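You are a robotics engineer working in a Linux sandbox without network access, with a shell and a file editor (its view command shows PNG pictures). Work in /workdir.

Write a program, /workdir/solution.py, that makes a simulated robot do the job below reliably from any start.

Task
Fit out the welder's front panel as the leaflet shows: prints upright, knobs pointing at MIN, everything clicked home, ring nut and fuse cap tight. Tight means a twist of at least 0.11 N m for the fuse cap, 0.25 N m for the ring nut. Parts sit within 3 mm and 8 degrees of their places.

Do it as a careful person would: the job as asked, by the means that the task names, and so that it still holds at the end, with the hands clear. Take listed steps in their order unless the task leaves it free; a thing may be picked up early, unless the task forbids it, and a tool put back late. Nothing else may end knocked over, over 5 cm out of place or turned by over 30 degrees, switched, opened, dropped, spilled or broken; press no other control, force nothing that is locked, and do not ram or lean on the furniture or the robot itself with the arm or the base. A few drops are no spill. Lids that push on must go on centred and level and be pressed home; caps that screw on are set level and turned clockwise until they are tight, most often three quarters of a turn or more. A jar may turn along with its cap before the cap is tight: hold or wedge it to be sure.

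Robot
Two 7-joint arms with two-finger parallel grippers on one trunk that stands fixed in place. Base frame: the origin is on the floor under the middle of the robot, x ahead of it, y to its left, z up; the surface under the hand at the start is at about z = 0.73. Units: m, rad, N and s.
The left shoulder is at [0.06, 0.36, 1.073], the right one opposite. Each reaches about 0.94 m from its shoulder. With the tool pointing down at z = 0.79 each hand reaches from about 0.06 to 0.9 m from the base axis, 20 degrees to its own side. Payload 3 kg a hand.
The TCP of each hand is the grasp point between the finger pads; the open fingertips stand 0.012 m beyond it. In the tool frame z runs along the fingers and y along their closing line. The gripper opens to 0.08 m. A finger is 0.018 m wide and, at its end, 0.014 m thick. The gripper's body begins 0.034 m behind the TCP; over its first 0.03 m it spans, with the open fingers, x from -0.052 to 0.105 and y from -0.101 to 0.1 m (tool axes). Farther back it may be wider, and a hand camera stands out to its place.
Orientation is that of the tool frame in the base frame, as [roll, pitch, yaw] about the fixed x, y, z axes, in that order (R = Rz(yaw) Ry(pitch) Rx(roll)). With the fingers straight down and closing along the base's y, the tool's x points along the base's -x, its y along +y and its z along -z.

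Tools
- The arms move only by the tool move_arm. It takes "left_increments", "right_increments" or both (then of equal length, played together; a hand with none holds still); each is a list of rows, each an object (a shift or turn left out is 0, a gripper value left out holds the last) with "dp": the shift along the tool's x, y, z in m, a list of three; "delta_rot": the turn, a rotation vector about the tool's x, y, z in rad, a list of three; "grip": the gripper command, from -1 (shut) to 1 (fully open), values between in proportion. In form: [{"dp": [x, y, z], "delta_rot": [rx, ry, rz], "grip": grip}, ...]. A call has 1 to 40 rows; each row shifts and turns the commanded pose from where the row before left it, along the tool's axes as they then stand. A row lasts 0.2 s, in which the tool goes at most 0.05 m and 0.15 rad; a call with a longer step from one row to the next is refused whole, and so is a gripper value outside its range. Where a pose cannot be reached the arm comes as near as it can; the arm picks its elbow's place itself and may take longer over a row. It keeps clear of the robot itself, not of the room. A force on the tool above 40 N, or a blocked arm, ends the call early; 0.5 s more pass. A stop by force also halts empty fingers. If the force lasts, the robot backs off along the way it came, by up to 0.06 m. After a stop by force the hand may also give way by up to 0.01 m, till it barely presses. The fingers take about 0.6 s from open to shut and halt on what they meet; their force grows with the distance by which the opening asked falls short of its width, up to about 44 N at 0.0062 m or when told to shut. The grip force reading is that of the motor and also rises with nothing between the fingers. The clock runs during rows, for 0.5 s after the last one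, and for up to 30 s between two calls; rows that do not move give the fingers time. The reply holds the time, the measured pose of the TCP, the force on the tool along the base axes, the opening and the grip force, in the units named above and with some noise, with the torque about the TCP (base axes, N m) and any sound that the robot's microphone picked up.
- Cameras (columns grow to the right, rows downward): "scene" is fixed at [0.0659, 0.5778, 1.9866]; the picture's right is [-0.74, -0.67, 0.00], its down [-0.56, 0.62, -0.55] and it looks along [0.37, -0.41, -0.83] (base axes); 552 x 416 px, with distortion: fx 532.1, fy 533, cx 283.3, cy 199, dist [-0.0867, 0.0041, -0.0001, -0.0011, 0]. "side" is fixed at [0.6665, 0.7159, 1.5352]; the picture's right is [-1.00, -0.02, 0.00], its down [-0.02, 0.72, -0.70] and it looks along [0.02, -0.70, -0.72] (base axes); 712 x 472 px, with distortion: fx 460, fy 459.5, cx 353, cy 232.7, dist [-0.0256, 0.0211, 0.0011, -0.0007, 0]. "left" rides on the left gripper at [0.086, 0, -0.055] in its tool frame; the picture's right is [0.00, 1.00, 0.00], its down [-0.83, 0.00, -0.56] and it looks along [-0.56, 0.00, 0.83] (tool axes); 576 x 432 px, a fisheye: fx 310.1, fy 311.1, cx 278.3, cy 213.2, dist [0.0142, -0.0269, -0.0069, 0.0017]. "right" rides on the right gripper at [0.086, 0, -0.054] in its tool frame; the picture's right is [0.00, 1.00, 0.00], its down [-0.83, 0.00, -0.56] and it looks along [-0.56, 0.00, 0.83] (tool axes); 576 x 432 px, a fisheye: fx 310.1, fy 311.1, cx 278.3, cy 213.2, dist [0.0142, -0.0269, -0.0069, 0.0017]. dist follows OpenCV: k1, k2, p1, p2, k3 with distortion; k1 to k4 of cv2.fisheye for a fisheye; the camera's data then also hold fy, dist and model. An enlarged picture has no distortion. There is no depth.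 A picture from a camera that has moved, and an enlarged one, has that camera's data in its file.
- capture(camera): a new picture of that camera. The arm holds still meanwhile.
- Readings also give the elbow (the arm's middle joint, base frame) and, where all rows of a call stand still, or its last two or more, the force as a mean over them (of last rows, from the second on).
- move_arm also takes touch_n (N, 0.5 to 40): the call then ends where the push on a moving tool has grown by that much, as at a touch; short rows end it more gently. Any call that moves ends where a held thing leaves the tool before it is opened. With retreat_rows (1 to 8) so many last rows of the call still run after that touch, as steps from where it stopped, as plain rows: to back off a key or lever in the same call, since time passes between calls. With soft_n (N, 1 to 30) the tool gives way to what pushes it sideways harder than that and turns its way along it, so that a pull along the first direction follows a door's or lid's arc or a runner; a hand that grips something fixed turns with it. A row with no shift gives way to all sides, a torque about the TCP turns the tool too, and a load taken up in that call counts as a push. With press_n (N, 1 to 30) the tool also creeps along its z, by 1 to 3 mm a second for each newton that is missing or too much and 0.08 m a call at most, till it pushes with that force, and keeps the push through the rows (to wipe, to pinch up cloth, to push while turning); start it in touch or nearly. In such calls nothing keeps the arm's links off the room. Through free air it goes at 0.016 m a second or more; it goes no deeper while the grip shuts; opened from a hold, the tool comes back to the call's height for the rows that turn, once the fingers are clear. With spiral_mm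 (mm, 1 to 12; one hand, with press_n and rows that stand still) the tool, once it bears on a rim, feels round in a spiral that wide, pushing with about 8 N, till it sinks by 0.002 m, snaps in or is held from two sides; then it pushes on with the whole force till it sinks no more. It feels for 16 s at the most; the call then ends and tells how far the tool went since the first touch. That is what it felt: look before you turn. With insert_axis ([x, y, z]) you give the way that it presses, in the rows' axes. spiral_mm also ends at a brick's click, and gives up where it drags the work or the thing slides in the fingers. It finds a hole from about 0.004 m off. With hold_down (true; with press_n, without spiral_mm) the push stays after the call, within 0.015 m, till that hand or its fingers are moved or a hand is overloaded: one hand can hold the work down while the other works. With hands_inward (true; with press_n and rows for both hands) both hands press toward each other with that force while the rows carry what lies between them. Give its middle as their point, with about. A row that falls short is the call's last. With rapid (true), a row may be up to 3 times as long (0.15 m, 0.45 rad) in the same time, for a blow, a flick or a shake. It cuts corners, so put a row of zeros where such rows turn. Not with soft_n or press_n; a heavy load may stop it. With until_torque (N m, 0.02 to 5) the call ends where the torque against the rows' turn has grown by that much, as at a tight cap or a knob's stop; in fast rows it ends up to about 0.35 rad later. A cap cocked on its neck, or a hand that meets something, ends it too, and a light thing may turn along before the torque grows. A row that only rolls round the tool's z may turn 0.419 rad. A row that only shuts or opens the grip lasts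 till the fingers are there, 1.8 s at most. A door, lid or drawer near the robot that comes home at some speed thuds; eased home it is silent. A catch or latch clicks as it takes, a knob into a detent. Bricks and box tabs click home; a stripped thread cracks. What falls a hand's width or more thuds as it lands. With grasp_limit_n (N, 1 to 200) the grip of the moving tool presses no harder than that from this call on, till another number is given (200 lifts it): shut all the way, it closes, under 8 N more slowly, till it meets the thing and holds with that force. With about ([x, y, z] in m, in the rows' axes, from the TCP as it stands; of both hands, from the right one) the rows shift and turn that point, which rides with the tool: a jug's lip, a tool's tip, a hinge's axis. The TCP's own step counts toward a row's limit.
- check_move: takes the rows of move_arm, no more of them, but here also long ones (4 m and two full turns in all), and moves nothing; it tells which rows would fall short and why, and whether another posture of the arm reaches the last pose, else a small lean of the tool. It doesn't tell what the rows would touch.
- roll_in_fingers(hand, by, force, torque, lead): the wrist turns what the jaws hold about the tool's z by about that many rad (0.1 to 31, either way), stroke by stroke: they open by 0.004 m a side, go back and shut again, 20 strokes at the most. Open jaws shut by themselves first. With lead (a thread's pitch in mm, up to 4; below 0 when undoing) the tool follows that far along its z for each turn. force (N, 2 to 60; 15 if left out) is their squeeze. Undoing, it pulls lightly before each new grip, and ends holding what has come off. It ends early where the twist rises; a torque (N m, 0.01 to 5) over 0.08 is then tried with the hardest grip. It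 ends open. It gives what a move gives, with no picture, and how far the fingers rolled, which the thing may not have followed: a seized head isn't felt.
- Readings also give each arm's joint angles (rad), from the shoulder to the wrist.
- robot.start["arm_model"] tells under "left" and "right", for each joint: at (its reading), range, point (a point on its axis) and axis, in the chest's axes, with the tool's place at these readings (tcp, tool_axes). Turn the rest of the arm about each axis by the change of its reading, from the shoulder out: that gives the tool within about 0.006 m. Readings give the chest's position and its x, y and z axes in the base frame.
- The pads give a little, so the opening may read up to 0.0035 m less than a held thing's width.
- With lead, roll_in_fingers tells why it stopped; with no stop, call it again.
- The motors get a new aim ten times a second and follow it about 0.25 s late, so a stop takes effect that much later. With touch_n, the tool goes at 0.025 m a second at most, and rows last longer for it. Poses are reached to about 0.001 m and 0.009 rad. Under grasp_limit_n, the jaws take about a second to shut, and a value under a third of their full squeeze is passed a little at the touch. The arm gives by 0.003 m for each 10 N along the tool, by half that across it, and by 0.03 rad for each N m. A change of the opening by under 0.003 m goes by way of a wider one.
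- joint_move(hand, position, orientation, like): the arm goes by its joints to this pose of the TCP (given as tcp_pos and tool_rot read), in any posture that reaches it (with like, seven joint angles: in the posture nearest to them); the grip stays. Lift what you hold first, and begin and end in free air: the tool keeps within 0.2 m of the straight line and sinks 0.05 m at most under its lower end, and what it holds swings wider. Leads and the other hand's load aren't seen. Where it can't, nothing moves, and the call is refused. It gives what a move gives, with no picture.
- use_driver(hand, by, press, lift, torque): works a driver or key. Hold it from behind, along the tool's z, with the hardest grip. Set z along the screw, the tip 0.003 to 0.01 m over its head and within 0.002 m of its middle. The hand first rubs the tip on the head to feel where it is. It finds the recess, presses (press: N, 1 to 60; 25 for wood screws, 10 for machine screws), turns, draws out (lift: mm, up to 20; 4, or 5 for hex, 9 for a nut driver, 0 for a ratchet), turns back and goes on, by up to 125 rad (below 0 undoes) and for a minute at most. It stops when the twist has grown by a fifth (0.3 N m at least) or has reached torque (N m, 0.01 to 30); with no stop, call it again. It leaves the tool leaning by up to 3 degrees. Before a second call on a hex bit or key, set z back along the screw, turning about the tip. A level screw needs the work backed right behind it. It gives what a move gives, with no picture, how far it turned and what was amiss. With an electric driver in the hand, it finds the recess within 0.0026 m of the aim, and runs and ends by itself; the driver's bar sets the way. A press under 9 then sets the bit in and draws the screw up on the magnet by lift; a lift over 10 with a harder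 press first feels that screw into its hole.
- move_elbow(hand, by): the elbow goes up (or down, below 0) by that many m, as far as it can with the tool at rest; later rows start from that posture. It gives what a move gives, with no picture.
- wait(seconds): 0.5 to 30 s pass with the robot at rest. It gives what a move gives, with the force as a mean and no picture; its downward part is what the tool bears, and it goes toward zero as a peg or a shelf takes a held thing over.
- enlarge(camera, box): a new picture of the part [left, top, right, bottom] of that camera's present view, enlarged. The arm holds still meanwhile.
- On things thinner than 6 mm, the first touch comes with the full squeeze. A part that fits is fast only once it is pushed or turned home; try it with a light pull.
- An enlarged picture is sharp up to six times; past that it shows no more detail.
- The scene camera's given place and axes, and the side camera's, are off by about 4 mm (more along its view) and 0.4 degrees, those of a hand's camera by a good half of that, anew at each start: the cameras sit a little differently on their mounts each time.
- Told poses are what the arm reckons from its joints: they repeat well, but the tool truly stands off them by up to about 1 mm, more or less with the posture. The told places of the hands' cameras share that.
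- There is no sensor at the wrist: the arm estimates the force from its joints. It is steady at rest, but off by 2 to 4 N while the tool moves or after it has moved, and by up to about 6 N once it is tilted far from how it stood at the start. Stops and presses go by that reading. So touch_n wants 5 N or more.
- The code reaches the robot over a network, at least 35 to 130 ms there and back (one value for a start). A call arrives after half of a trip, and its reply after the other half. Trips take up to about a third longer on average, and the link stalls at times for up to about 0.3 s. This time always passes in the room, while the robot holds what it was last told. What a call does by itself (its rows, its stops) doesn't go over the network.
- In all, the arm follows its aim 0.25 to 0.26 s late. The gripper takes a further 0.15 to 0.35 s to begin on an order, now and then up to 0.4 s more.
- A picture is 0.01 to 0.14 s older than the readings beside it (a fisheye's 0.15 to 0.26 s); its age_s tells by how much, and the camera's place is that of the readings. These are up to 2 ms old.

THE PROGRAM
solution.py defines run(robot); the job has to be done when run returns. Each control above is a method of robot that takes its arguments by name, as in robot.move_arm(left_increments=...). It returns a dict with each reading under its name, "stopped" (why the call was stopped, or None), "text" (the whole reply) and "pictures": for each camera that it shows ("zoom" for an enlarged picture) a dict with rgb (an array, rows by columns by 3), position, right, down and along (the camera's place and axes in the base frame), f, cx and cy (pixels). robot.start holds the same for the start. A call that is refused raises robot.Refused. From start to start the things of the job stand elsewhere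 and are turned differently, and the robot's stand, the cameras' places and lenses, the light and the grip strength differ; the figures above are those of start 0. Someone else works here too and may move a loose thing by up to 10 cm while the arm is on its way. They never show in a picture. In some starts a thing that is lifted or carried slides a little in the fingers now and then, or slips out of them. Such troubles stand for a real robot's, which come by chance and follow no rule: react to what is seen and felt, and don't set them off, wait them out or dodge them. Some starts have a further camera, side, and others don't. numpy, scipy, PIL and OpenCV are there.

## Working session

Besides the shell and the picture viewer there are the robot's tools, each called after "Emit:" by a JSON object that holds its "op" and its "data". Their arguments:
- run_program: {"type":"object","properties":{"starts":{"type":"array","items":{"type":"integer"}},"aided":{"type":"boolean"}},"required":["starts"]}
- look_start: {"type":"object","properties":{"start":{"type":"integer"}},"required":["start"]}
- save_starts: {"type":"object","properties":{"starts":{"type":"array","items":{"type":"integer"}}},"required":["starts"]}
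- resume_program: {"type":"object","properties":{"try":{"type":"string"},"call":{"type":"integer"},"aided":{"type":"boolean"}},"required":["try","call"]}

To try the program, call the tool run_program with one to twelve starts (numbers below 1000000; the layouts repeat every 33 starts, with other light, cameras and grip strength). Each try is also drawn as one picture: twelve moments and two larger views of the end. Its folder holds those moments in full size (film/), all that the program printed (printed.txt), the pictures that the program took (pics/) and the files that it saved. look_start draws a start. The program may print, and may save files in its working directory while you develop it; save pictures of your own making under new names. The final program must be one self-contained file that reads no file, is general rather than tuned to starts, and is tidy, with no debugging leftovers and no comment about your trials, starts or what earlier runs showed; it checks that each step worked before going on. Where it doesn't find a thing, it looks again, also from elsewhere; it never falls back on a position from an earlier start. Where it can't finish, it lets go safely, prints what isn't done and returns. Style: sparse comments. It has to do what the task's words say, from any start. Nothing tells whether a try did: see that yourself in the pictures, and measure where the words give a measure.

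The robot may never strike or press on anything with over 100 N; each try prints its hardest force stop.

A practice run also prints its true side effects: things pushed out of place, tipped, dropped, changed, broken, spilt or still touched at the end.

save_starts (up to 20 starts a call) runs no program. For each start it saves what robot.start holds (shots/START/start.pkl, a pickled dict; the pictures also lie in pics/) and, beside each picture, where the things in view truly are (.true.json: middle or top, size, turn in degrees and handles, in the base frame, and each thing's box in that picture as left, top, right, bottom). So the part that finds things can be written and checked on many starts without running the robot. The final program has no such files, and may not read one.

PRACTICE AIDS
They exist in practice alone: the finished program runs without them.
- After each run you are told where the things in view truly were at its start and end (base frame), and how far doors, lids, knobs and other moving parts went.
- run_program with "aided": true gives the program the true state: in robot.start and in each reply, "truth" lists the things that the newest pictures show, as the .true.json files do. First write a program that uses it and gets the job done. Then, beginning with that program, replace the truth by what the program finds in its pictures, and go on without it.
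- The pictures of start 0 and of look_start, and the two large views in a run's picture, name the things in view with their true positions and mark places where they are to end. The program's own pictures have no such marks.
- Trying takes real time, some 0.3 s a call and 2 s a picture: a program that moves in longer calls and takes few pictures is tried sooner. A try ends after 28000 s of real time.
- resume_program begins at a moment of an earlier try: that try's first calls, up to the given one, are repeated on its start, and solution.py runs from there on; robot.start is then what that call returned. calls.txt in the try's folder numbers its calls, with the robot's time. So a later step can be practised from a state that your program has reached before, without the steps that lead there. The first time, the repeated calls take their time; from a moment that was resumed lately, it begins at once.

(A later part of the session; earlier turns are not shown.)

```bash
cd /workdir; cat src/f_plan.py
```

```text
# ---------------------------------------------------------------- room and reach

def box_surface(x, y, z, step):
    axes = [np.linspace(low, high, math.ceil((high - low) / step) + 1) for low, high in (x, y, z)]
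    points = np.stack(np.meshgrid(*axes, indexing="ij"), -1)
    outer = np.ones(points.shape[:3], bool)
    outer[1:-1, 1:-1, 1:-1] = False
    return points[outer] * MM


# Boxes in the tool frame (mm); a finger's y counts from its pad.
FINGER_BOXES = [((-9, 9), (0, 14), (3, 12)), ((-9.5, 9.5), (0, 17), (-7, -2)), ((-10, 10), (3, 23), (-17, -12)),
                ((-11, 11), (3, 28), (-30, -22))]
BODY_BOXES = [((-31, 31), (-101, 101), (-100, -34)), ((-52, 115), (-18, 18), (-85, -45)),
              ((-50, 50), (-50, 50), (-260, -100))]
FINGER = np.vstack([box_surface(*box, 5) for box in FINGER_BOXES])
BODY = np.vstack([box_surface(*box, step) for box, step in zip(BODY_BOXES, (17, 17, 34))])
HAND_CORNERS = np.vstack([corners(*box) for box in FINGER_BOXES + BODY_BOXES]) * MM
JOINT_BALL = np.vstack([disc(0.14, 0, 12), disc(0.11, -0.045, 10), disc(0.05, -0.068, 5)])
PAD = corners((-9, 9), (0,), (-7, 12)) * MM
# From tight to roomy: the fingers' gap beside the part, the margins round fingers and body, and the cost.
FITS = [(2 * MM, 0, 0, 10), (2 * MM, 0, 5 * MM, 4), (3.5 * MM, 2 * MM, 8 * MM, 1), (6 * MM, 6 * MM, 14 * MM, 0)]
UPPER_ARM, FOREARM = 0.327, 0.393
THREAD_SLACK = 6 * DEG


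class Posture:
    """The arm at some tool poses, with its elbow at the highest."""

    def __init__(self, name, poses):
        along, up = poses[:, :3, 2], np.array([0, 0, 1])
        flange = poses[:, :3, 3] - 0.207 * along - SHOULDER[name]
        forearm, rolls = flange * (1, 1, 0), []
        for _ in range(3):
            radial = unit(forearm - along * (forearm * along).sum(-1, keepdims=True))
            rolls.append(np.arctan2(-(radial * poses[:, :3, 1]).sum(-1), -(radial * poses[:, :3, 0]).sum(-1)))
            wrist = flange - 0.088 * radial
            span, level = np.linalg.norm(wrist, axis=-1, keepdims=True), unit(wrist * (1, 1, 0))
            rise = np.arcsin(wrist[:, 2:] / span)
            slope = rise - corner_angle(FOREARM, span, UPPER_ARM)
            forearm = level * np.cos(slope) + up * np.sin(slope)
        rise += corner_angle(UPPER_ARM, span, FOREARM)
        self.wrist = SHOULDER[name] + wrist
        self.elbow = SHOULDER[name] + UPPER_ARM * (level * np.cos(rise) + up * np.sin(rise))
        self.spare = UPPER_ARM + FOREARM - 0.006 - span[:, 0]
        self.unfolded = np.linalg.norm(wrist[:, :2], axis=-1) - 0.215
        self.bend = (along * (level * np.sin(slope) - up * np.cos(slope))).sum(-1)
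        self.swivel = np.arctan2((along * np.cross(up, level)).sum(-1), self.bend)
        self.yaw = wrap(rolls[0] + SIDE[name] * 45 * DEG)
        self.roll = self.yaw + wrap(rolls[-1] - rolls[0])


def corner_angle(a, b, opposite):
    return np.arccos(np.clip((a * a + b * b - opposite * opposite) / (2 * a * b), -1, 1))


def strain(name, poses):
    """How awkward each tool pose is for the arm.

    It is infinite out of reach, too near the shoulder, past the last joint's stop and where the wrist would flip."""
    arm = Posture(name, poses)
    margins = np.array([arm.spare / 0.02, arm.unfolded / 0.1, (arm.bend - 0.1) / 0.35])
    cost = (1, 3, 3) @ np.clip(1 - margins, 0, 1) ** 2 + (arm.roll / (140 * DEG)) ** 6 + arm.swivel ** 2
    possible = (margins > 0).all(0) & (np.abs(arm.roll) < 155 * DEG) & (np.abs(arm.yaw) < 165 * DEG)
    return np.where(possible, cost, np.inf)


class Room:
    """Where a hand fits, among the bench's things and the given parts."""

    def __init__(self, bench, parts):
        self.bench, self.heights, self.widened = bench, np.maximum(bench.floor, heights_of(parts)), {}

    def over(self, points, margin):
        """The least height of each set of points over what is under them or within the margin."""
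        if margin not in self.widened:
            self.widened[margin] = cv2.dilate(self.heights, disc_kernel(2 * margin))
        return (points[..., 2] - self.bench.height(points, self.widened[margin])).min(-1)

    def clearance(self, name, poses, openings, margin, berth):
        axes, places = poses[:, :3, :3].transpose(0, 2, 1), poses[:, None, :3, 3]
        aside = axes[:, None, 1] * np.reshape(openings, (-1, 1, 1)) / 2
        fingers = np.concatenate([FINGER @ axes + aside, FINGER * (1, -1, 1) @ axes - aside], 1) + places
        arm = Posture(name, poses)
        links = np.hstack([arm.wrist[:, None] + JOINT_BALL, arm.elbow[:, None] + 1.3 * JOINT_BALL])
        return np.min([self.over(fingers, margin), self.over(BODY @ axes + places, berth) - berth / 2,
                       self.over(links, berth + 0.01) - berth / 2], 0)

    def fit(self, name, poses, widths, lift):
        """For each tool pose its cost (infinite where it will not do) and the opening there is room for."""
        effort, widths = strain(name, poses), np.broadcast_to(widths, len(poses))
        costs, openings = np.full(len(poses), np.inf), np.zeros(len(poses))
        left = np.flatnonzero(np.isfinite(effort))
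        for gap, margin, berth, cost in FITS:
            if len(left):
                left = left[self.clearance(name, poses[left], widths[left] + 2 * gap, margin, berth) > lift]
                costs[left], openings[left] = effort[left] + cost, widths[left] + 2 * gap
        return costs, openings

    def free_spots(self, count):
        """Clear places on the mat that both hands reach easily."""
        points = BENCH.points(TABLE_Z)
        bare = np.uint8((self.heights < TABLE_Z + 2 * MM) & self.bench.inside)
        worth = np.minimum(cv2.distanceTransform(bare, cv2.DIST_L2, 5) * BENCH.cell, 0.09)
        worth -= 0.15 * np.linalg.norm(points[..., :2] - (0.45, 0), axis=-1) + (points[..., 0] < 0.37)
        spots = []
        for _ in range(count):
            spots.append(points[np.unravel_index(worth.argmax(), worth.shape)][:2])
            worth[np.linalg.norm(points[..., :2] - spots[-1], axis=-1) < 0.07] = -2
        return spots


# ---------------------------------------------------------------- holds

class Plan:
    """One arm takes a part with a hold (the tool's pose in the part's frame) and sets it down at goal."""

    def __init__(self, cost, hand, hold, width, opening, goal=None, release=None, final=False):
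        self.cost, self.hand, self.hold, self.width, self.opening = cost, hand, hold, width, opening
        self.grip, self.goal, self.release, self.final = hold, goal, release, final


def azimuths(shape):
    return np.arange(0, 360, 90 if shape.square else 10) * DEG


def width_profile(shape, azimuth):
    """Heights along the shape, and its width at each between fingers that come from that side."""
    levels = np.arange(0.25 * MM, shape.hull[:, 2].max(), 0.5 * MM)
    widths = np.zeros(len(levels))
    for body in shape.bodies:
        inside = (levels > body[:, 2].min()) & (levels < body[:, 2].max())
        widths[inside] = np.maximum(widths[inside], np.ptp(body @ yawed(azimuth)[:, 1]))
    return levels, widths


def mounting_plans(part, room, panels):
    """Ways to take an upright part straight to its place."""
    holds, widths, pitches = [], [], []
    for azimuth in azimuths(part.shape):
        width = np.interp(part.tip + 2 * MM, *width_profile(part.shape, azimuth))
        for pitch in [0] if part.thread else range(-50, 51, 10):
            rotation = yawed(azimuth) @ turn([0, pitch * DEG, 0]) @ DOWN
            holds.append(frame((0, 0, part.tip - (PAD @ rotation[2]).min()), rotation))
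            widths.append(width)
            pitches.append(pitch)
    holds, widths, pitches = np.array(holds), np.array(widths), np.array(pitches)
    plans = []
    for hand in HANDS:
        places = part.target(panels[hand]) @ holds
        if part.thread:
            places = places @ frame(rotation=yawed(THREAD_SLACK))
        taking, openings = room.fit(hand, part.pose @ holds, widths, 0.2 * MM)
        setting, releases = room.fit(hand, places, widths, 0.2 * MM)
        for i in np.flatnonzero(np.isfinite(taking)):
            j = i if part.shape.turned else np.where(pitches == pitches[i], setting, np.inf).argmin()
            if np.isfinite(setting[j]) and pitches[j] == pitches[i]:
                cost = taking[i] + setting[j] + (pitches[i] / 18) ** 2 + widths[i] / 0.1
                # A pad on a knob's raised pointer would turn the knob.
                cost += 3 * ("knob" in part.name and abs(holds[i][:3, 1] @ TO_MIN[:, 0]) > 0.7)
                plans.append(Plan(cost, hand, holds[i], widths[i], openings[i], places[j] @ inverse(holds[i]),
                                  releases[j], True))
    return plans


def fuse_plans(part, room, panels):
    """Ways to take a fuse that lies on its side aslant by one end, and to start it into its holder."""
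    axis, plans = part.pose[:3, 2], []
    aside = unit(np.cross(axis, (0, 0, 1)))
    for hand, end, flip, pitch in itertools.product(HANDS, (1, -1), (0, math.pi), np.array([40, 45, 50]) * DEG):
        upward = np.column_stack([np.cross(aside, axis), end * aside, end * axis])
        lying = frame(part.middle - upward @ FUSE.middle, upward)
        rotation = turn([0, pitch, 0]) @ DOWN @ yawed(flip)
        pad = PAD @ rotation.T
        hold = frame((-2.4 * MM, 0, 27 * MM) - pad[pad[:, 0].argmin()] * (1, 0, 1), rotation)
        short = max(22 * MM - apply(hold, PAD)[:, 2].min(), 0)
        goals = np.array([raised(part.target(panels[hand]), short) @ frame(rotation=yawed(a)) for a in azimuths(FUSE)])
        taking, openings = room.fit(hand, np.array([lying @ hold]), 6 * MM, -2 * MM)
        setting, releases = room.fit(hand, goals @ hold, 6 * MM, -2 * MM)
        best = setting.argmin()
        if np.isfinite(taking[0] + setting[best]):
            plans.append(Plan(taking[0] + setting[best], hand, hold, 6 * MM, openings[0], goals[best], releases[best], True))
            plans[-1].grip = inverse(part.pose) @ lying @ hold
    return plans


def side_grips(shape, azimuth):
    """Holds from that side across the shape's axis, in a frame turned that way: pose, width and cost."""
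    levels, widths = width_profile(shape, azimuth)
    lengths = width_profile(shape, azimuth + 90 * DEG)[1] if shape.square else np.full(len(levels), MM)
    columns, rows = np.nonzero(np.abs(np.arange(-24, 25, 2) * MM)[:, None] < lengths / 2)
    touchable = np.column_stack([(columns - 12) * 2 * MM, 0 * rows, levels[rows]])
    reach = math.ceil(lengths.max() / (8 * MM)) + 1
    places = corners(np.arange(-reach, reach + 1) * 4 * MM, (0,), np.arange(-0.008, levels[-1] + 0.01, 0.002))
    hull, heights = shape.hull @ yawed(azimuth), levels - places[:, 2:]
    for pitch in np.arange(-180, 180, 5 if shape.square else 10) * DEG:
        rotation = turn([0, pitch, 0]) @ DOWN
        extent = corners((-9, 9), (0,), (-20, 12)) @ rotation[2] * MM
        width = (widths * ((heights > extent.min() - 1.5 * MM) & (heights < extent.max() + 1.5 * MM))).max(1)
        x, _, z = np.moveaxis((touchable - places[:, None]) @ rotation, -1, 0)
        held = (np.abs(x) < 7 * MM) & (np.abs(z - 2 * MM) < 8 * MM) & (widths[rows] > width[:, None] - 0.8 * MM)
        contact = held.sum(1) / (4 if shape.square else 1)
        deep = (hull @ rotation[:, 2]).min() - places @ rotation[:, 2] < -30 * MM
        for i in np.flatnonzero((contact >= 5) & ~deep):
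            off_pad = np.hypot(x[i, held[i]].mean(), z[i, held[i]].mean() - 3 * MM) / (7 * MM)
            off_axis = touchable[held[i], 0].mean() / (10 * MM)
            yield frame(places[i], rotation), width[i], 12 / contact[i] + off_pad ** 2 + off_axis ** 2


def ways_down(shape, azimuth, standing):
    """Tilts (about the y of a frame turned by azimuth) from which the shape settles upright, or else on
    its side; each with its cost."""
    hull = shape.hull @ yawed(azimuth)
    if standing:
        tipping = math.atan2(hull[hull[:, 2] < 0.1 * MM, 0].max(), 1.25 * shape.middle[2])
        return [(tilt, 3 * (tilt / tipping) ** 2 + abs(tilt)) for tilt in np.arange(-35, 36, 5) * DEG
                if abs(tilt) < 0.6 * tipping]
    tilts = np.arange(70, 111) * DEG
    rest = tilts[((shape.middle - hull) @ [np.sin(tilts), 0 * tilts, np.cos(tilts)]).max(0).argmin()]
    return [(side * (rest + off), 12 + 8 * abs(off)) for side in (-1, 1) for off in np.arange(-10, 16, 5) * DEG]


def best_tilt(shape, azimuth, hold, ways):
    """The cheapest of the ways down that keeps the hand off the table, and its cost."""
    tilts, costs = np.array(ways).T
    ups = np.array([np.sin(tilts), 0 * tilts, np.cos(tilts)])
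    spare = (apply(hold, HAND_CORNERS) @ ups).min(0) - (shape.hull @ yawed(azimuth) @ ups).min(0)
    lean = np.arccos(np.clip(-hold[:3, 2] @ ups, -1, 1))
    costs = np.where(spare > 2 * MM, costs + (lean / (45 * DEG)) ** 2 + np.clip(1 - spare / (6 * MM), 0, 1), np.inf)
    return tilts[costs.argmin()], costs.min()


@functools.cache
def carrying_holds(shape, standing):
    """Holds in which the shape can be set down: poses, widths, costs and its rotations when down."""
    holds = []
    for azimuth in azimuths(shape):
        if shape.square or not azimuth:
            ways = ways_down(shape, azimuth, standing)
            grips = [(*grip, *best_tilt(shape, azimuth, grip[0], ways)) for grip in side_grips(shape, azimuth)]
        turned = frame(rotation=yawed(azimuth))
        holds += [(turned @ pose, width, cost + extra, turn([0, -tilt, 0]) @ yawed(-azimuth))
                  for pose, width, cost, tilt, extra in grips if extra < np.inf]
    return [np.array(column) for column in zip(*holds)]


def regrip_costs(shape, goals, room):
    """How hard it will be to take a part that lies at each of the goals again, from its top."""
    costs = []
    for hand, flip in itertools.product(HANDS, (0, math.pi)):
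        aslant = turn([0, -42 * DEG, 0]) @ DOWN @ yawed(flip)
        poses = [frame(apply(goal, shape.middle) + (0, 0, 0.01), yawed(math.atan2(-goal[1, 2], -goal[0, 2])) @ aslant)
                 for goal in goals]
        costs.append(room.fit(hand, np.array(poses), shape.radius, -5 * MM)[0])
    return np.minimum(np.min(costs, 0), 15)


def set_down(plan, shape, rotation, room, spots):
    """Completes the plan with a place on the mat; returns whether there is one."""
    goals = np.array([resting(shape, yawed(yaw * DEG) @ rotation, spot, TABLE_Z)
                      for spot in spots for yaw in range(0, 360, 15)])
    costs, releases = room.fit(plan.hand, goals @ plan.hold, np.ptp(shape.hull @ plan.hold[:3, 1]), MM)
    costs += np.repeat(np.arange(len(spots)), 24) * 0.5
    if rotation[2, 2] < 0.7 and np.isfinite(costs).any():
        costs[np.isfinite(costs)] += regrip_costs(shape, goals[np.isfinite(costs)], room)
    best = costs.argmin()
    plan.goal, plan.release, plan.cost = goals[best], releases[best], plan.cost + costs[best]
    return np.isfinite(costs[best])


def staging_plans(part, room, standing, skews=(0,), count=5):
    """Ways to bring a part to a free place on the mat, upright or else on its side.

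    skews: angles by which the fingers may meet a flat-sided part, which then turns between them."""
    holds, widths, costs, rotations = carrying_holds(part.shape, standing)
    heights = part.pose[2, :3] @ holds[:, :3, :3]
    costs = costs + (np.arccos(np.clip(-heights[:, 2], -1, 1)) / (45 * DEG)) ** 2 + (heights[:, 1] / 0.2) ** 2
    usable = np.flatnonzero((heights[:, 2] < -0.49) & (np.abs(heights[:, 1]) < 0.45))
    source = np.tile(usable, len(skews))
    grips = holds[source]
    grips[:, :3, :3] = np.concatenate([yawed(skew * DEG) @ holds[usable, :3, :3] for skew in skews])
    costs = costs[source] + (np.repeat(skews, len(usable)) / 13) ** 2
    poses, spots, plans = part.pose @ grips, room.free_spots(2 if standing else 3), []
    for hand in HANDS:
        rough = costs + strain(hand, poses)
        order, found = rough.argsort()[:np.isfinite(rough).sum()], []
        for chunk in np.split(order, range(250, len(order), 250))[:120 * bool(len(order))]:
            if len(found) > count and min(found)[0] < rough[chunk[0]] + 1:
                break
            across = ((part.shape.hull - grips[chunk, None, :3, 3]) * grips[chunk, None, :3, 1]).sum(-1)
            taking, openings = room.fit(hand, poses[chunk], np.minimum(2 * np.abs(across).max(1), 0.068), 1.5 * MM)
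            found += [entry for entry in zip(costs[chunk] + taking, chunk, openings) if entry[0] < np.inf]
        taken = []
        for cost, i, opening in sorted(found):
            if len(taken) < count and all(np.trace(grips[i][:3, :3].T @ other) < 2.93 for other in taken):
                taken.append(grips[i][:3, :3])
                plan = Plan(cost + 2, hand, holds[source[i]], widths[source[i]], opening)
                plan.grip = grips[i]
                plans += [plan] if set_down(plan, part.shape, rotations[source[i]], room, spots) else []
    return plans


def pinching_plans(part, room, count=3):
    """Ways to lift a part out of a tight place just as it lies, and to set it down in the open."""
    hull, yaws = apply(part.pose, part.shape.hull) - part.middle, np.arange(0, 360, 10) * DEG
    spans = np.array([np.ptp(hull @ yawed(yaw)[:, 1]) for yaw in yaws])
    skews = (spans - ndimage.minimum_filter1d(spans, 5, mode="wrap")) / (2 * MM)
    plans, base = [], 13 if tilt_of(part.pose) < 115 * DEG else 22
    for hand in HANDS:
        outward, options = unit((part.middle - SHOULDER[hand]) * (1, 1, 0)), []
        leans = [np.cross(outward, (0, 0, out)) + side * outward
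                 for out in (0, 15, -15, 22, 30) for side in (0, -12, 12)]
        for (yaw, skew), lean in itertools.product(zip(yaws, skews), leans):
            rotation = turn(lean * DEG) @ yawed(yaw) @ DOWN
            across = hull @ rotation[:, 1]
            cost = base + skew + lean @ lean / 400 + (rotation[2, 1] / 0.2) ** 2
            for aside, depth in itertools.product((0, -5, 5), (8, 5, 2)):
                place = part.middle + rotation @ (aside * MM, (across.max() + across.min()) / 2, (depth - 12) * MM)
                options.append((frame(place, rotation), np.ptp(across), cost + abs(aside) / 2 + 12 / depth))
        poses, widths, costs = (np.array(column) for column in zip(*options))
        taking, openings = room.fit(hand, poses, widths, 0.5 * MM)
        costs += taking
        for _ in range(count):
            i = costs.argmin()
            plan = Plan(costs[i], hand, inverse(part.pose) @ poses[i], widths[i], openings[i])
            if np.isfinite(plan.cost) and set_down(plan, part.shape, part.pose[:3, :3], room, room.free_spots(3)):
                plans.append(plan)
            costs[poses[:, :3, 1] @ poses[i, :3, 1] > 0.95] = np.inf
    return plans


def plans_for(part, room, panels, failures=()):
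    """Yields ways to bring the part to its place, or nearer to that, the best first.

    failures: the hands and tool poses with which taking it has not worked."""
    tilt, movable, plans = tilt_of(part.pose), part.shape is not FUSE, []
    kinds = [(0, tilt < 0.01, lambda: mounting_plans(part, room, panels)),
             (0, tilt > 0.01 and not movable, lambda: fuse_plans(part, room, panels)),
             (3.5, movable, lambda: staging_plans(part, room, True)),
             (9, part.shape.square, lambda: staging_plans(part, room, True, (-30, -20, -10, 10, 20, 30))),
             (14, movable and tilt > 40 * DEG, lambda: staging_plans(part, room, False)),
             (14, movable or tilt > 0.01, lambda: pinching_plans(part, room))]
    for least, possible, more in kinds:
        while plans and plans[0].cost < least:
            yield plans.pop(0)
        for plan in more() if possible else []:
            grip = part.pose @ plan.grip
            plan.cost += 6 * sum(hand == plan.hand and np.abs((grip - pose) * (1, 1, 1, 20)).max() < 0.3
                                 for hand, pose in failures)
            plans.append(plan)
        plans.sort(key=lambda plan: plan.cost)
    yield from plans
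```

```bash
cd /workdir; cat src/e_find.py; cat dev/x2.py; cat dev/show.py
```

```text
# ---------------------------------------------------------------- finding the parts

LOOK_MARGIN = 0.022


def standing_out(views, bench, region):
    """For each cell, how surely something stands there on the mat, a board or the panel."""
    ground = BENCH.points(0)[..., :2]
    reached = np.min([np.linalg.norm(ground - SHOULDER[name][:2], axis=-1) for name in HANDS], 0) < 0.95
    cells = np.argwhere(region & reached & (np.abs(ground[..., 1]) < 0.68) & bench.inside & ~bench.taken)
    where = tuple(cells.T)
    cluttered = grown(bench.foreign, 6 * MM) | grown(bench.jig, 3 * MM) & grown(~bench.panel, 8 * MM)
    kinds = np.where(cluttered, 2, bench.panel)[where]
    sure = np.zeros(BENCH.shape, np.float32)
    levels = np.array([9, 17, 25]) * MM
    total, weights = np.zeros((3, len(cells))), np.full((3, len(cells)), 0.1)
    for view in views:
        mat = likeness(view.tones, MAT, 0.12)
        board = likeness(view.tones, BOARD, 0.06) * (view.tones[..., 0] > -0.3)
        panel = np.maximum(likeness(view.tones, PANEL_FACE, 0.2), likeness(view.tones, (0, *NEUTRAL), 0.2))
        odd = 1 - np.minimum(2 * np.dstack([np.maximum(mat, board), panel]), 1)
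        odd = np.dstack([odd[..., 0], np.maximum(odd[..., 1], view.changed), view.changed])
        for i, level in enumerate(levels):
            points = BENCH.at(cells, level)
            points[:, 2] += bench.floor[where]
            rays = view.position - points
            steep = rays[:, 2] / np.linalg.norm(rays, axis=1)
            near = np.flatnonzero(steep > 0.65)
            columns, rows = np.round(view.project(points[near])).astype(int).T
            inside = (columns >= 0) & (columns < odd.shape[1]) & (rows >= 0) & (rows < odd.shape[0])
            near, rows, columns = near[inside], rows[inside], columns[inside]
            weight = steep[near] ** 4 * view.valid[rows, columns] * bench.in_sight(points[near], view.position)
            total[i, near] += weight * odd[rows, columns, kinds[near]]
            weights[i, near] += weight
    sure[where] = (total / weights).max(0)
    return sure


def sites_of(sure):
    """The middles of the things that stand out, the largest first."""
    solid_cells = opened(ndimage.binary_fill_holes(sure > 0.62), 6 * MM)
    depth = cv2.GaussianBlur(cv2.distanceTransform(np.uint8(solid_cells), cv2.DIST_L2, 5), (0, 0), 1)
    peaks = np.argwhere((depth == cv2.dilate(depth, disc_kernel(18 * MM))) & (depth > 1.0))
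    sites = []
    for cell in sorted(peaks, key=lambda c: -depth[tuple(c)]):
        if all(np.linalg.norm(cell - other) > 1.2 * depth[tuple(other)] + 4 for other in sites):
            sites.append(cell)
    return [BENCH.at(cell, 0)[:2] for cell in sites[:45]]


def best_views(views, point, bench, count):
    """Views that show the point well, from different sides."""
    ring = point + disc(0.03, 0, 8)
    worth = {}
    for view in views:
        ray = view.position - point
        shown = (view.resample(view.valid, ring[None])[1][0] & bench.in_sight(ring, view.position)).mean()
        if shown > 0.3:
            worth[view] = shown * ray[2] ** 2 / np.linalg.norm(ray) ** 4
    chosen = []
    while worth and len(chosen) < count:
        chosen.append(max(worth, key=worth.get))
        del worth[chosen[-1]]
    return chosen


def is_pocket(views, xy):
    """Whether the dark patch there has one outline on a board's top from all sides."""
    points = Grid((xy[0] - 0.032, xy[0] + 0.032), (xy[1] - 0.032, xy[1] + 0.032), MM).points(BOARD_Z)
    blobs = []
    for view in views:
        level, seen = view.resample(view.tones[..., 0], points)
        labels, _ = ndimage.label((level < 0.15) & seen)
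        middle = labels[24:40, 24:40]
        blobs.append(labels == np.bincount(middle[middle > 0], minlength=2)[1:].argmax() + 1)
    common = np.all(blobs, 0).sum()
    return len(views) > 2 and 0.5 * np.any(blobs, 0).sum() < common < 1800


class Guess:
    """A part in a pose, and how well some views bear that out."""

    def __init__(self, part, shape, pose, patches=None):
        self.part, self.shape, self.pose = part, shape, pose
        self.middle = apply(pose, shape.middle)
        self.views, self.credit = None, 8 if part.shape is FUSE else 1
        self.score, self.agreement, self.colour = 400, 0.6, 0.6
        if patches:
            self.score, self.agreement = total_score(patches, shape, pose), agreement(patches, shape, pose)
            score, area = np.mean([patch.colour_score(shape, pose) for patch in patches], 0)
            self.colour = (score + 4) / (area + 12)
        self.coloured = shape.colour not in ("black", "grey", "steel") and self.colour > 0.5
        self.upright = tilt_of(pose) < 0.01

    @property
    def worth(self):
        colour = max(self.colour, 0.3 if self.views else 0.01)
        return max(self.score, 1) * max(self.agreement, 0.01) * colour * self.credit * (1.5 if self.upright else 1)

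    def overlaps(self, other):
        return np.linalg.norm((self.middle - other.middle)[:2]) < 0.42 * (self.shape.radius + other.shape.radius)


def shows_colour(patches, shape, span=0.022):
    """Whether there is any of the shape's most telling material near the patches' middle."""
    half, span = patches[0].half, round(span / patches[0].cell)
    middle = slice(half - span, half + span)
    return max(np.maximum(p.evidence(shape.colour)[middle, middle], 0).sum() for p in patches) > 15


def upright_guesses(part, patches, xy, bench, fine=(1.5 * MM,), span=10 * MM):
    guesses = []
    around = bench.height(xy + disc(0.02, 0, 8)[:, :2])
    for floor in (TABLE_Z, BOARD_Z, PANEL_Z):
        if np.abs(around - floor).min() > 8 * MM:
            continue
        for shape in {part.shape, part.head} if floor == BOARD_Z else [part.shape]:
            pose = best_spin(patches, shape, search(patches, shape, xy, floor, False, span)[0])
            if agreement(patches, shape, pose) > 0.1:
                pose = refine(patches, shape, pose, freedoms_of(shape, pose, True), fine)
                guesses.append(Guess(part, shape, pose, patches))
    return guesses


def lying_guesses(part, patches, xy, bench, tries=1, fine=(2 * MM,), span=10 * MM):
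    shape, floor = part.shape, float(np.percentile(bench.height(xy + disc(0.012, 0, 7)[:, :2]), 30))
    starts = []
    for pose in search(patches, shape, xy, floor, True, span):
        if len(starts) < tries and all(np.trace(pose[:3, :3].T @ other[:3, :3]) < 2.5 for other in starts):
            starts.append(pose)
    return [free_guess(part, patches, pose, fine) for pose in starts]


def propped(guess, bench):
    """Whether anything next to the part could hold it up aslant."""
    lowest = apply(guess.pose, guess.shape.hull)[:, 2].min()
    ring = guess.middle + np.vstack([disc(2 * guess.shape.radius * share, 0) for share in (0.5, 0.85, 1.2)])
    return bench.height(ring).max() > lowest + 3.5 * MM or np.ptp(bench.height(ring[:20])) > 3 * MM


def can_rest(guess, bench):
    """Whether a pose that is not upright is one in which a part can lie."""
    tilt = tilt_of(guess.pose) / DEG
    return tilt > 6 and (60 < tilt < 120 or tilt > 168 or propped(guess, bench))


def free_guess(part, patches, pose, fine):
    shape = part.shape

    def sunk(trial):
        return 3 * (max(TABLE_Z - apply(trial, shape.hull)[:, 2].min(), 0) / MM) ** 2

    for step in fine:
        pose = best_spin(patches, shape, pose)
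        pose = refine(patches, shape, pose, freedoms_of(shape, pose, False), [step], sunk)
    return Guess(part, shape, pose, patches)


def share_out(guesses):
    """One guess for each part, no two in one place, that explain the most together."""
    places = []
    for guess in sorted((g for g in guesses if g.agreement > 0.15), key=lambda g: -g.worth):
        place = next((place for first, place in places if guess.overlaps(first)), None)
        if place is None:
            places.append((guess, place := {}))
        place.setdefault(guess.part, guess)
    parts = list(dict.fromkeys(part for _, place in places for part in place))
    gains = [[math.log1p(place[part].worth / 5) if part in place else 0 for _, place in places] for part in parts]
    pairs = zip(*linear_sum_assignment(np.reshape(gains, (len(parts), len(places))), maximize=True))
    return {parts[i]: places[j][1][parts[i]] for i, j in pairs if parts[i] in places[j][1]}


def guess_places(parts, views, bench, region):
    """Guesses where the parts are, from wide views."""
    sites, guesses = [], []
    for xy in sites_of(standing_out(views, bench, region)):
        point = np.r_[xy, bench.height(xy) + 14 * MM]
        best = best_views(views, point, bench, 4)
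        if best:
            patches = [Patch(view, frame(point), 0.055, 1.25 * MM, bench) for view in best]
            pocket = bench.height(xy, bench.boards) and is_pocket(best, xy)
            guesses += [guess for part in parts if shows_colour(patches, part.shape)
                        for guess in upright_guesses(part, patches, xy, bench) if guess.coloured or not pocket]
            sites += [] if pocket else [(xy, patches)]
    sure = [guess for guess in share_out(guesses).values() if guess.agreement > 0.4 and guess.colour > 0.5]
    sites = [site for site in sites
             if not any(g.coloured and np.linalg.norm(g.middle[:2] - site[0]) < g.shape.radius for g in sure)]
    for part in [part for part in parts if part not in [guess.part for guess in sure]]:
        for coloured in (True, False):
            found = [guess for xy, patches in sites if shows_colour(patches, part.shape) == coloured
                     for guess in lying_guesses(part, patches, xy, bench) if tilt_of(guess.pose) > 6 * DEG]
            guesses += found
            if any(guess.agreement > 0.5 and guess.coloured for guess in found):
                break
    return guesses


def fine_patches(parts, views, point, bench):
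    radii = [part.shape.radius for part in parts]
    cell = 0.25 * MM if min(radii) < 0.0165 else 0.45 * MM
    return [Patch(view, frame(point), max(radii) + LOOK_MARGIN, cell, bench) for view in views]


def fuse_guesses(part, views, xy, bench, loose):
    """The likeliest places round xy of a fuse that stands in a board's hole, or else is loose."""
    rotations = [np.eye(3)] + [yawed(a * DEG) @ turn([90 * DEG, 0, 0]) for a in range(0, 180, 10)] * loose
    shape, guesses = FUSE if loose else FUSE_IN_HOLE, []
    for floor in (TABLE_Z, BOARD_Z, PANEL_Z) if loose else (BOARD_Z,):
        plane = frame(np.r_[xy, floor + (3 if loose else 6) * MM])
        patches = [Patch(view, plane, 0.135, 0.4 * MM, bench if loose else None) for view in views]
        span = patches[0].half - 55
        places = np.dstack(np.indices((2 * span + 1,) * 2)[::-1] - span) * patches[0].cell + xy
        poses = [resting(shape, rotation, xy, floor) for rotation in rotations]
        scores = np.array([sum(patch.scores_around(shape, pose, span) for patch in patches) for pose in poses])
        scores[:, np.abs(bench.height(places) - floor) > 8 * MM] = -np.inf
        if not loose:
            bare = [cv2.blur(likeness(p.tones, BOARD, 0.12) * (p.tones[..., 0] > 0), (55, 55)) for p in patches]
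            scores[:, np.median(bare, 0)[55:-55, 55:-55] < 0.5] = -np.inf
        for _ in range(2 if loose else 3):
            which, row, column = np.unravel_index(scores.argmax(), scores.shape)
            if np.isfinite(scores[which, row, column]):
                pose = shifted(poses[which], np.r_[places[row, column] - xy, 0])
                fine = fine_patches([part], views, apply(pose, shape.middle), bench)
                guesses.append(free_guess(part, fine, pose, [MM]) if which else upright_guess(part, shape, fine, pose))
            scores[:, np.linalg.norm(places - places[row, column], axis=-1) < 0.018] = -np.inf
    return guesses


def in_place_guess(part, patches, bench):
    """The best pose of the part on its way into its own place."""
    shape, target = FUSE_IN_HOLDER if part.shape is FUSE else part.head, part.target(bench.pose)
    poses = [best_spin(patches, shape, raised(target, height)) for height in np.linspace(0, part.entry - part.seat, 6)]
    pose = max(poses, key=lambda pose: total_score(patches, shape, pose))
    pose = refine(patches, shape, pose, [np.eye(6)[2], *freedoms_of(shape, pose, True)], [1.5 * MM, 0.6 * MM],
                  lambda trial: 20 * max(np.abs(trial - pose)[:3, 3].max() / MM - 3, 0) ** 2)
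    return Guess(part, shape, pose, patches)


def close_guesses(parts, views, xy, bench, hints):
    """The best poses near xy for each of the parts, from enlarged views."""
    plane = frame(np.r_[xy, np.median(bench.height(xy + disc(0.012, 0, 7)[:, :2])) + 14 * MM])
    reach = max(part.shape.radius for part in parts) + LOOK_MARGIN + 0.01
    cell = 0.4 * MM if parts[0].shape is FUSE else MM
    coarse = [Patch(view, plane, reach, cell, bench) for view in views]
    fine = fine_patches(parts, views, plane[:3, 3], bench)
    guesses = [leaning_instead(upright_guess(part, rough.shape, fine, rough.pose), fine, bench)
               for part in parts for rough in upright_guesses(part, coarse, xy, bench)]
    guesses += [in_place_guess(part, fine, bench) for part in parts
                if np.linalg.norm(part.target(bench.pose)[:2, 3] - xy) < 0.015]
    best = max(guesses, key=lambda guess: guess.score, default=None)
    if not (best and min(best.agreement, best.colour) > 0.55 and (best.coloured or best.shape is FUSE_IN_HOLE)):
        for part in parts:
            rough = lying_guesses(part, coarse, xy, bench, 4)
            rough += [free_guess(part, coarse, pose, [2 * MM]) for pose in hints.get(part, [])]
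            rough.sort(key=lambda guess: -guess.score * (1 if can_rest(guess, bench) else 0.8))
            found = [free_guess(part, fine, guess.pose, (1.5 * MM, 0.6 * MM)) for guess in rough[:2]]
            guesses += [guess for guess in found if tilt_of(guess.pose) > 6 * DEG]
    guesses = [guess for guess in guesses if guess.agreement > (0.16 if guess.coloured else 0.3)
               and np.linalg.norm(guess.middle[:2] - xy) < 0.025]
    for guess in guesses:
        guess.views = views
        guess.credit *= 3 * (guess.score / max(other.score for other in guesses)) ** 6
        guess.credit *= 1 if guess.upright or can_rest(guess, bench) else 0.5
        if "ink" in guess.shape.materials:
            score, area = np.mean([patch.ink_score(guess.shape, guess.pose) for patch in fine], 0)
            guess.credit *= np.clip((score + 2) / (area + 2), 0.25, 1)
    return guesses


def upright_guess(part, shape, patches, pose):
    pose = best_spin(patches, shape, pose)
    return Guess(part, shape, refine(patches, shape, pose, freedoms_of(shape, pose, True), [0.7 * MM]), patches)


def leaning_instead(guess, patches, bench):
    """The guess, or a better one in which the part leans or hangs on an edge next to it."""
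    shape = guess.shape
    if shape is not guess.part.shape or not propped(guess, bench):
        return guess
    others = [free_guess(guess.part, patches, raised(guess.pose, lift), (2 * MM, 0.7 * MM)) for lift in (0, 6 * MM)]
    other = max(others, key=lambda other: other.score)
    if tilt_of(other.pose) < 6 * DEG:
        if other.middle[2] - guess.middle[2] < 3 * MM:
            return guess
        pose = frame(other.middle - shape.middle, yawed(lean_and_yaw(other.pose[:3, :3])[1]))
        other = upright_guess(guess.part, shape, patches, pose)
    return other if other.score > 1.04 * guess.score else guess


def print_turn(shape, pose, views):
    """How far the print on top of an upright round part is turned from the pose."""
    marks = [(name, points * MM) for name, points in shape.parts[-1][2]
             if name in ("white", "ink", "black") and not np.ptp(points[:, 2])]
    grid, angles = Grid((-0.015, 0.015), (-0.015, 0.015), 0.2 * MM), np.arange(-45, 46) * DEG
    points = grid.points(marks[0][1][0, 2])
    radii = np.linalg.norm(points[..., :2], axis=-1)

    def detail(image):
        return cv2.GaussianBlur(image, (0, 0), 1) - cv2.GaussianBlur(image, (0, 0), 6)

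    images, scores = [], []
    for view in views:
        logs = np.log(view.rgb + np.float32(10))
        image, seen = view.resample(-logs.max(2) if marks[0][0] == "black" else logs.min(2), apply(pose, points))
        images.append(detail(image) * seen * (radii < 12.5 * MM))
    for angle in angles:
        drawn = np.zeros(grid.shape, np.float32)
        for _, outline in marks:
            grid.fill(drawn, outline @ yawed(angle).T, 1)
        drawn = (detail(drawn) * (radii < 10.5 * MM))[15:-15, 15:-15]
        scores.append(sum(cv2.matchTemplate(image, drawn, cv2.TM_CCORR).max() for image in images)
                      / np.square(drawn).sum())
    return angles[ndimage.gaussian_filter1d(scores, 2, mode="nearest").argmax()]

# ---- forced drops
DROP_P = 0.36
_carry = Job.carry
def carry(self, arm, part, goal):
    if not hasattr(self, 'rng'):
        self.rng = np.random.default_rng(int(self.robot.start['pictures']['scene']['rgb'].sum()) + DROP_SEED); self.dropped = set()
    if part.name not in self.dropped:
        self.dropped.add(part.name)
        if self.rng.random() < DROP_P * (1.6 if part.shape is FUSE else 1):
            path = path_through(arm.name, [arm.pose, *self.route(arm.name, arm.pose, goal, self.room())], 0.04)
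            k = int(self.rng.integers(1, len(path)))
            if k > 2: arm.move(*path[1:k - 1], leeway=(self.bench.left if arm.name == 'left' else -self.bench.right) - 0.105)
            rows = Arm.rows([arm.pose] + path[max(k - 1, 1):k + 2]) or [{}]
            rows[0]['grip'] = grip_for(arm.opening + 0.014)
            arm.send(rows); arm.rest(); arm.shut(200)
            log('DROP', part.name, arm.pose[:3, 3])
            self.check_held(arm, part)
    return _carry(self, arm, part, goal)
Job.carry = carry
DROP_SEED = 0
import sys,re,glob
# show.py run [regex] : lines round troubles
for d in sorted(glob.glob(f'/workdir/runs/{sys.argv[1]}*')):
    L=open(d+'/log.txt').read().splitlines(); print('==',d.split('/')[-1])
    short=lambda l: re.sub(r'stopped in row (\d+) \((\w+) hand\): ',r'row\1 ',l).replace('the force on the tool changed by as much as was asked; the commanded pose now lies on the row\'s line, as far along as the tool got','touch').replace(' or is held from two sides; the commanded pose is now the measured one','').replace('; the commanded pose is now the measured one','')
    W=int(sys.argv[4]) if len(sys.argv)>4 else 230
    if len(sys.argv)>3:
        for l in L:
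            if int(sys.argv[2])<=int(l.split()[0][1:])<=int(sys.argv[3]): print(short(l)[:W])
    else:
        for l in L:
            if re.search(sys.argv[2],l): print(short(l)[:W])
```

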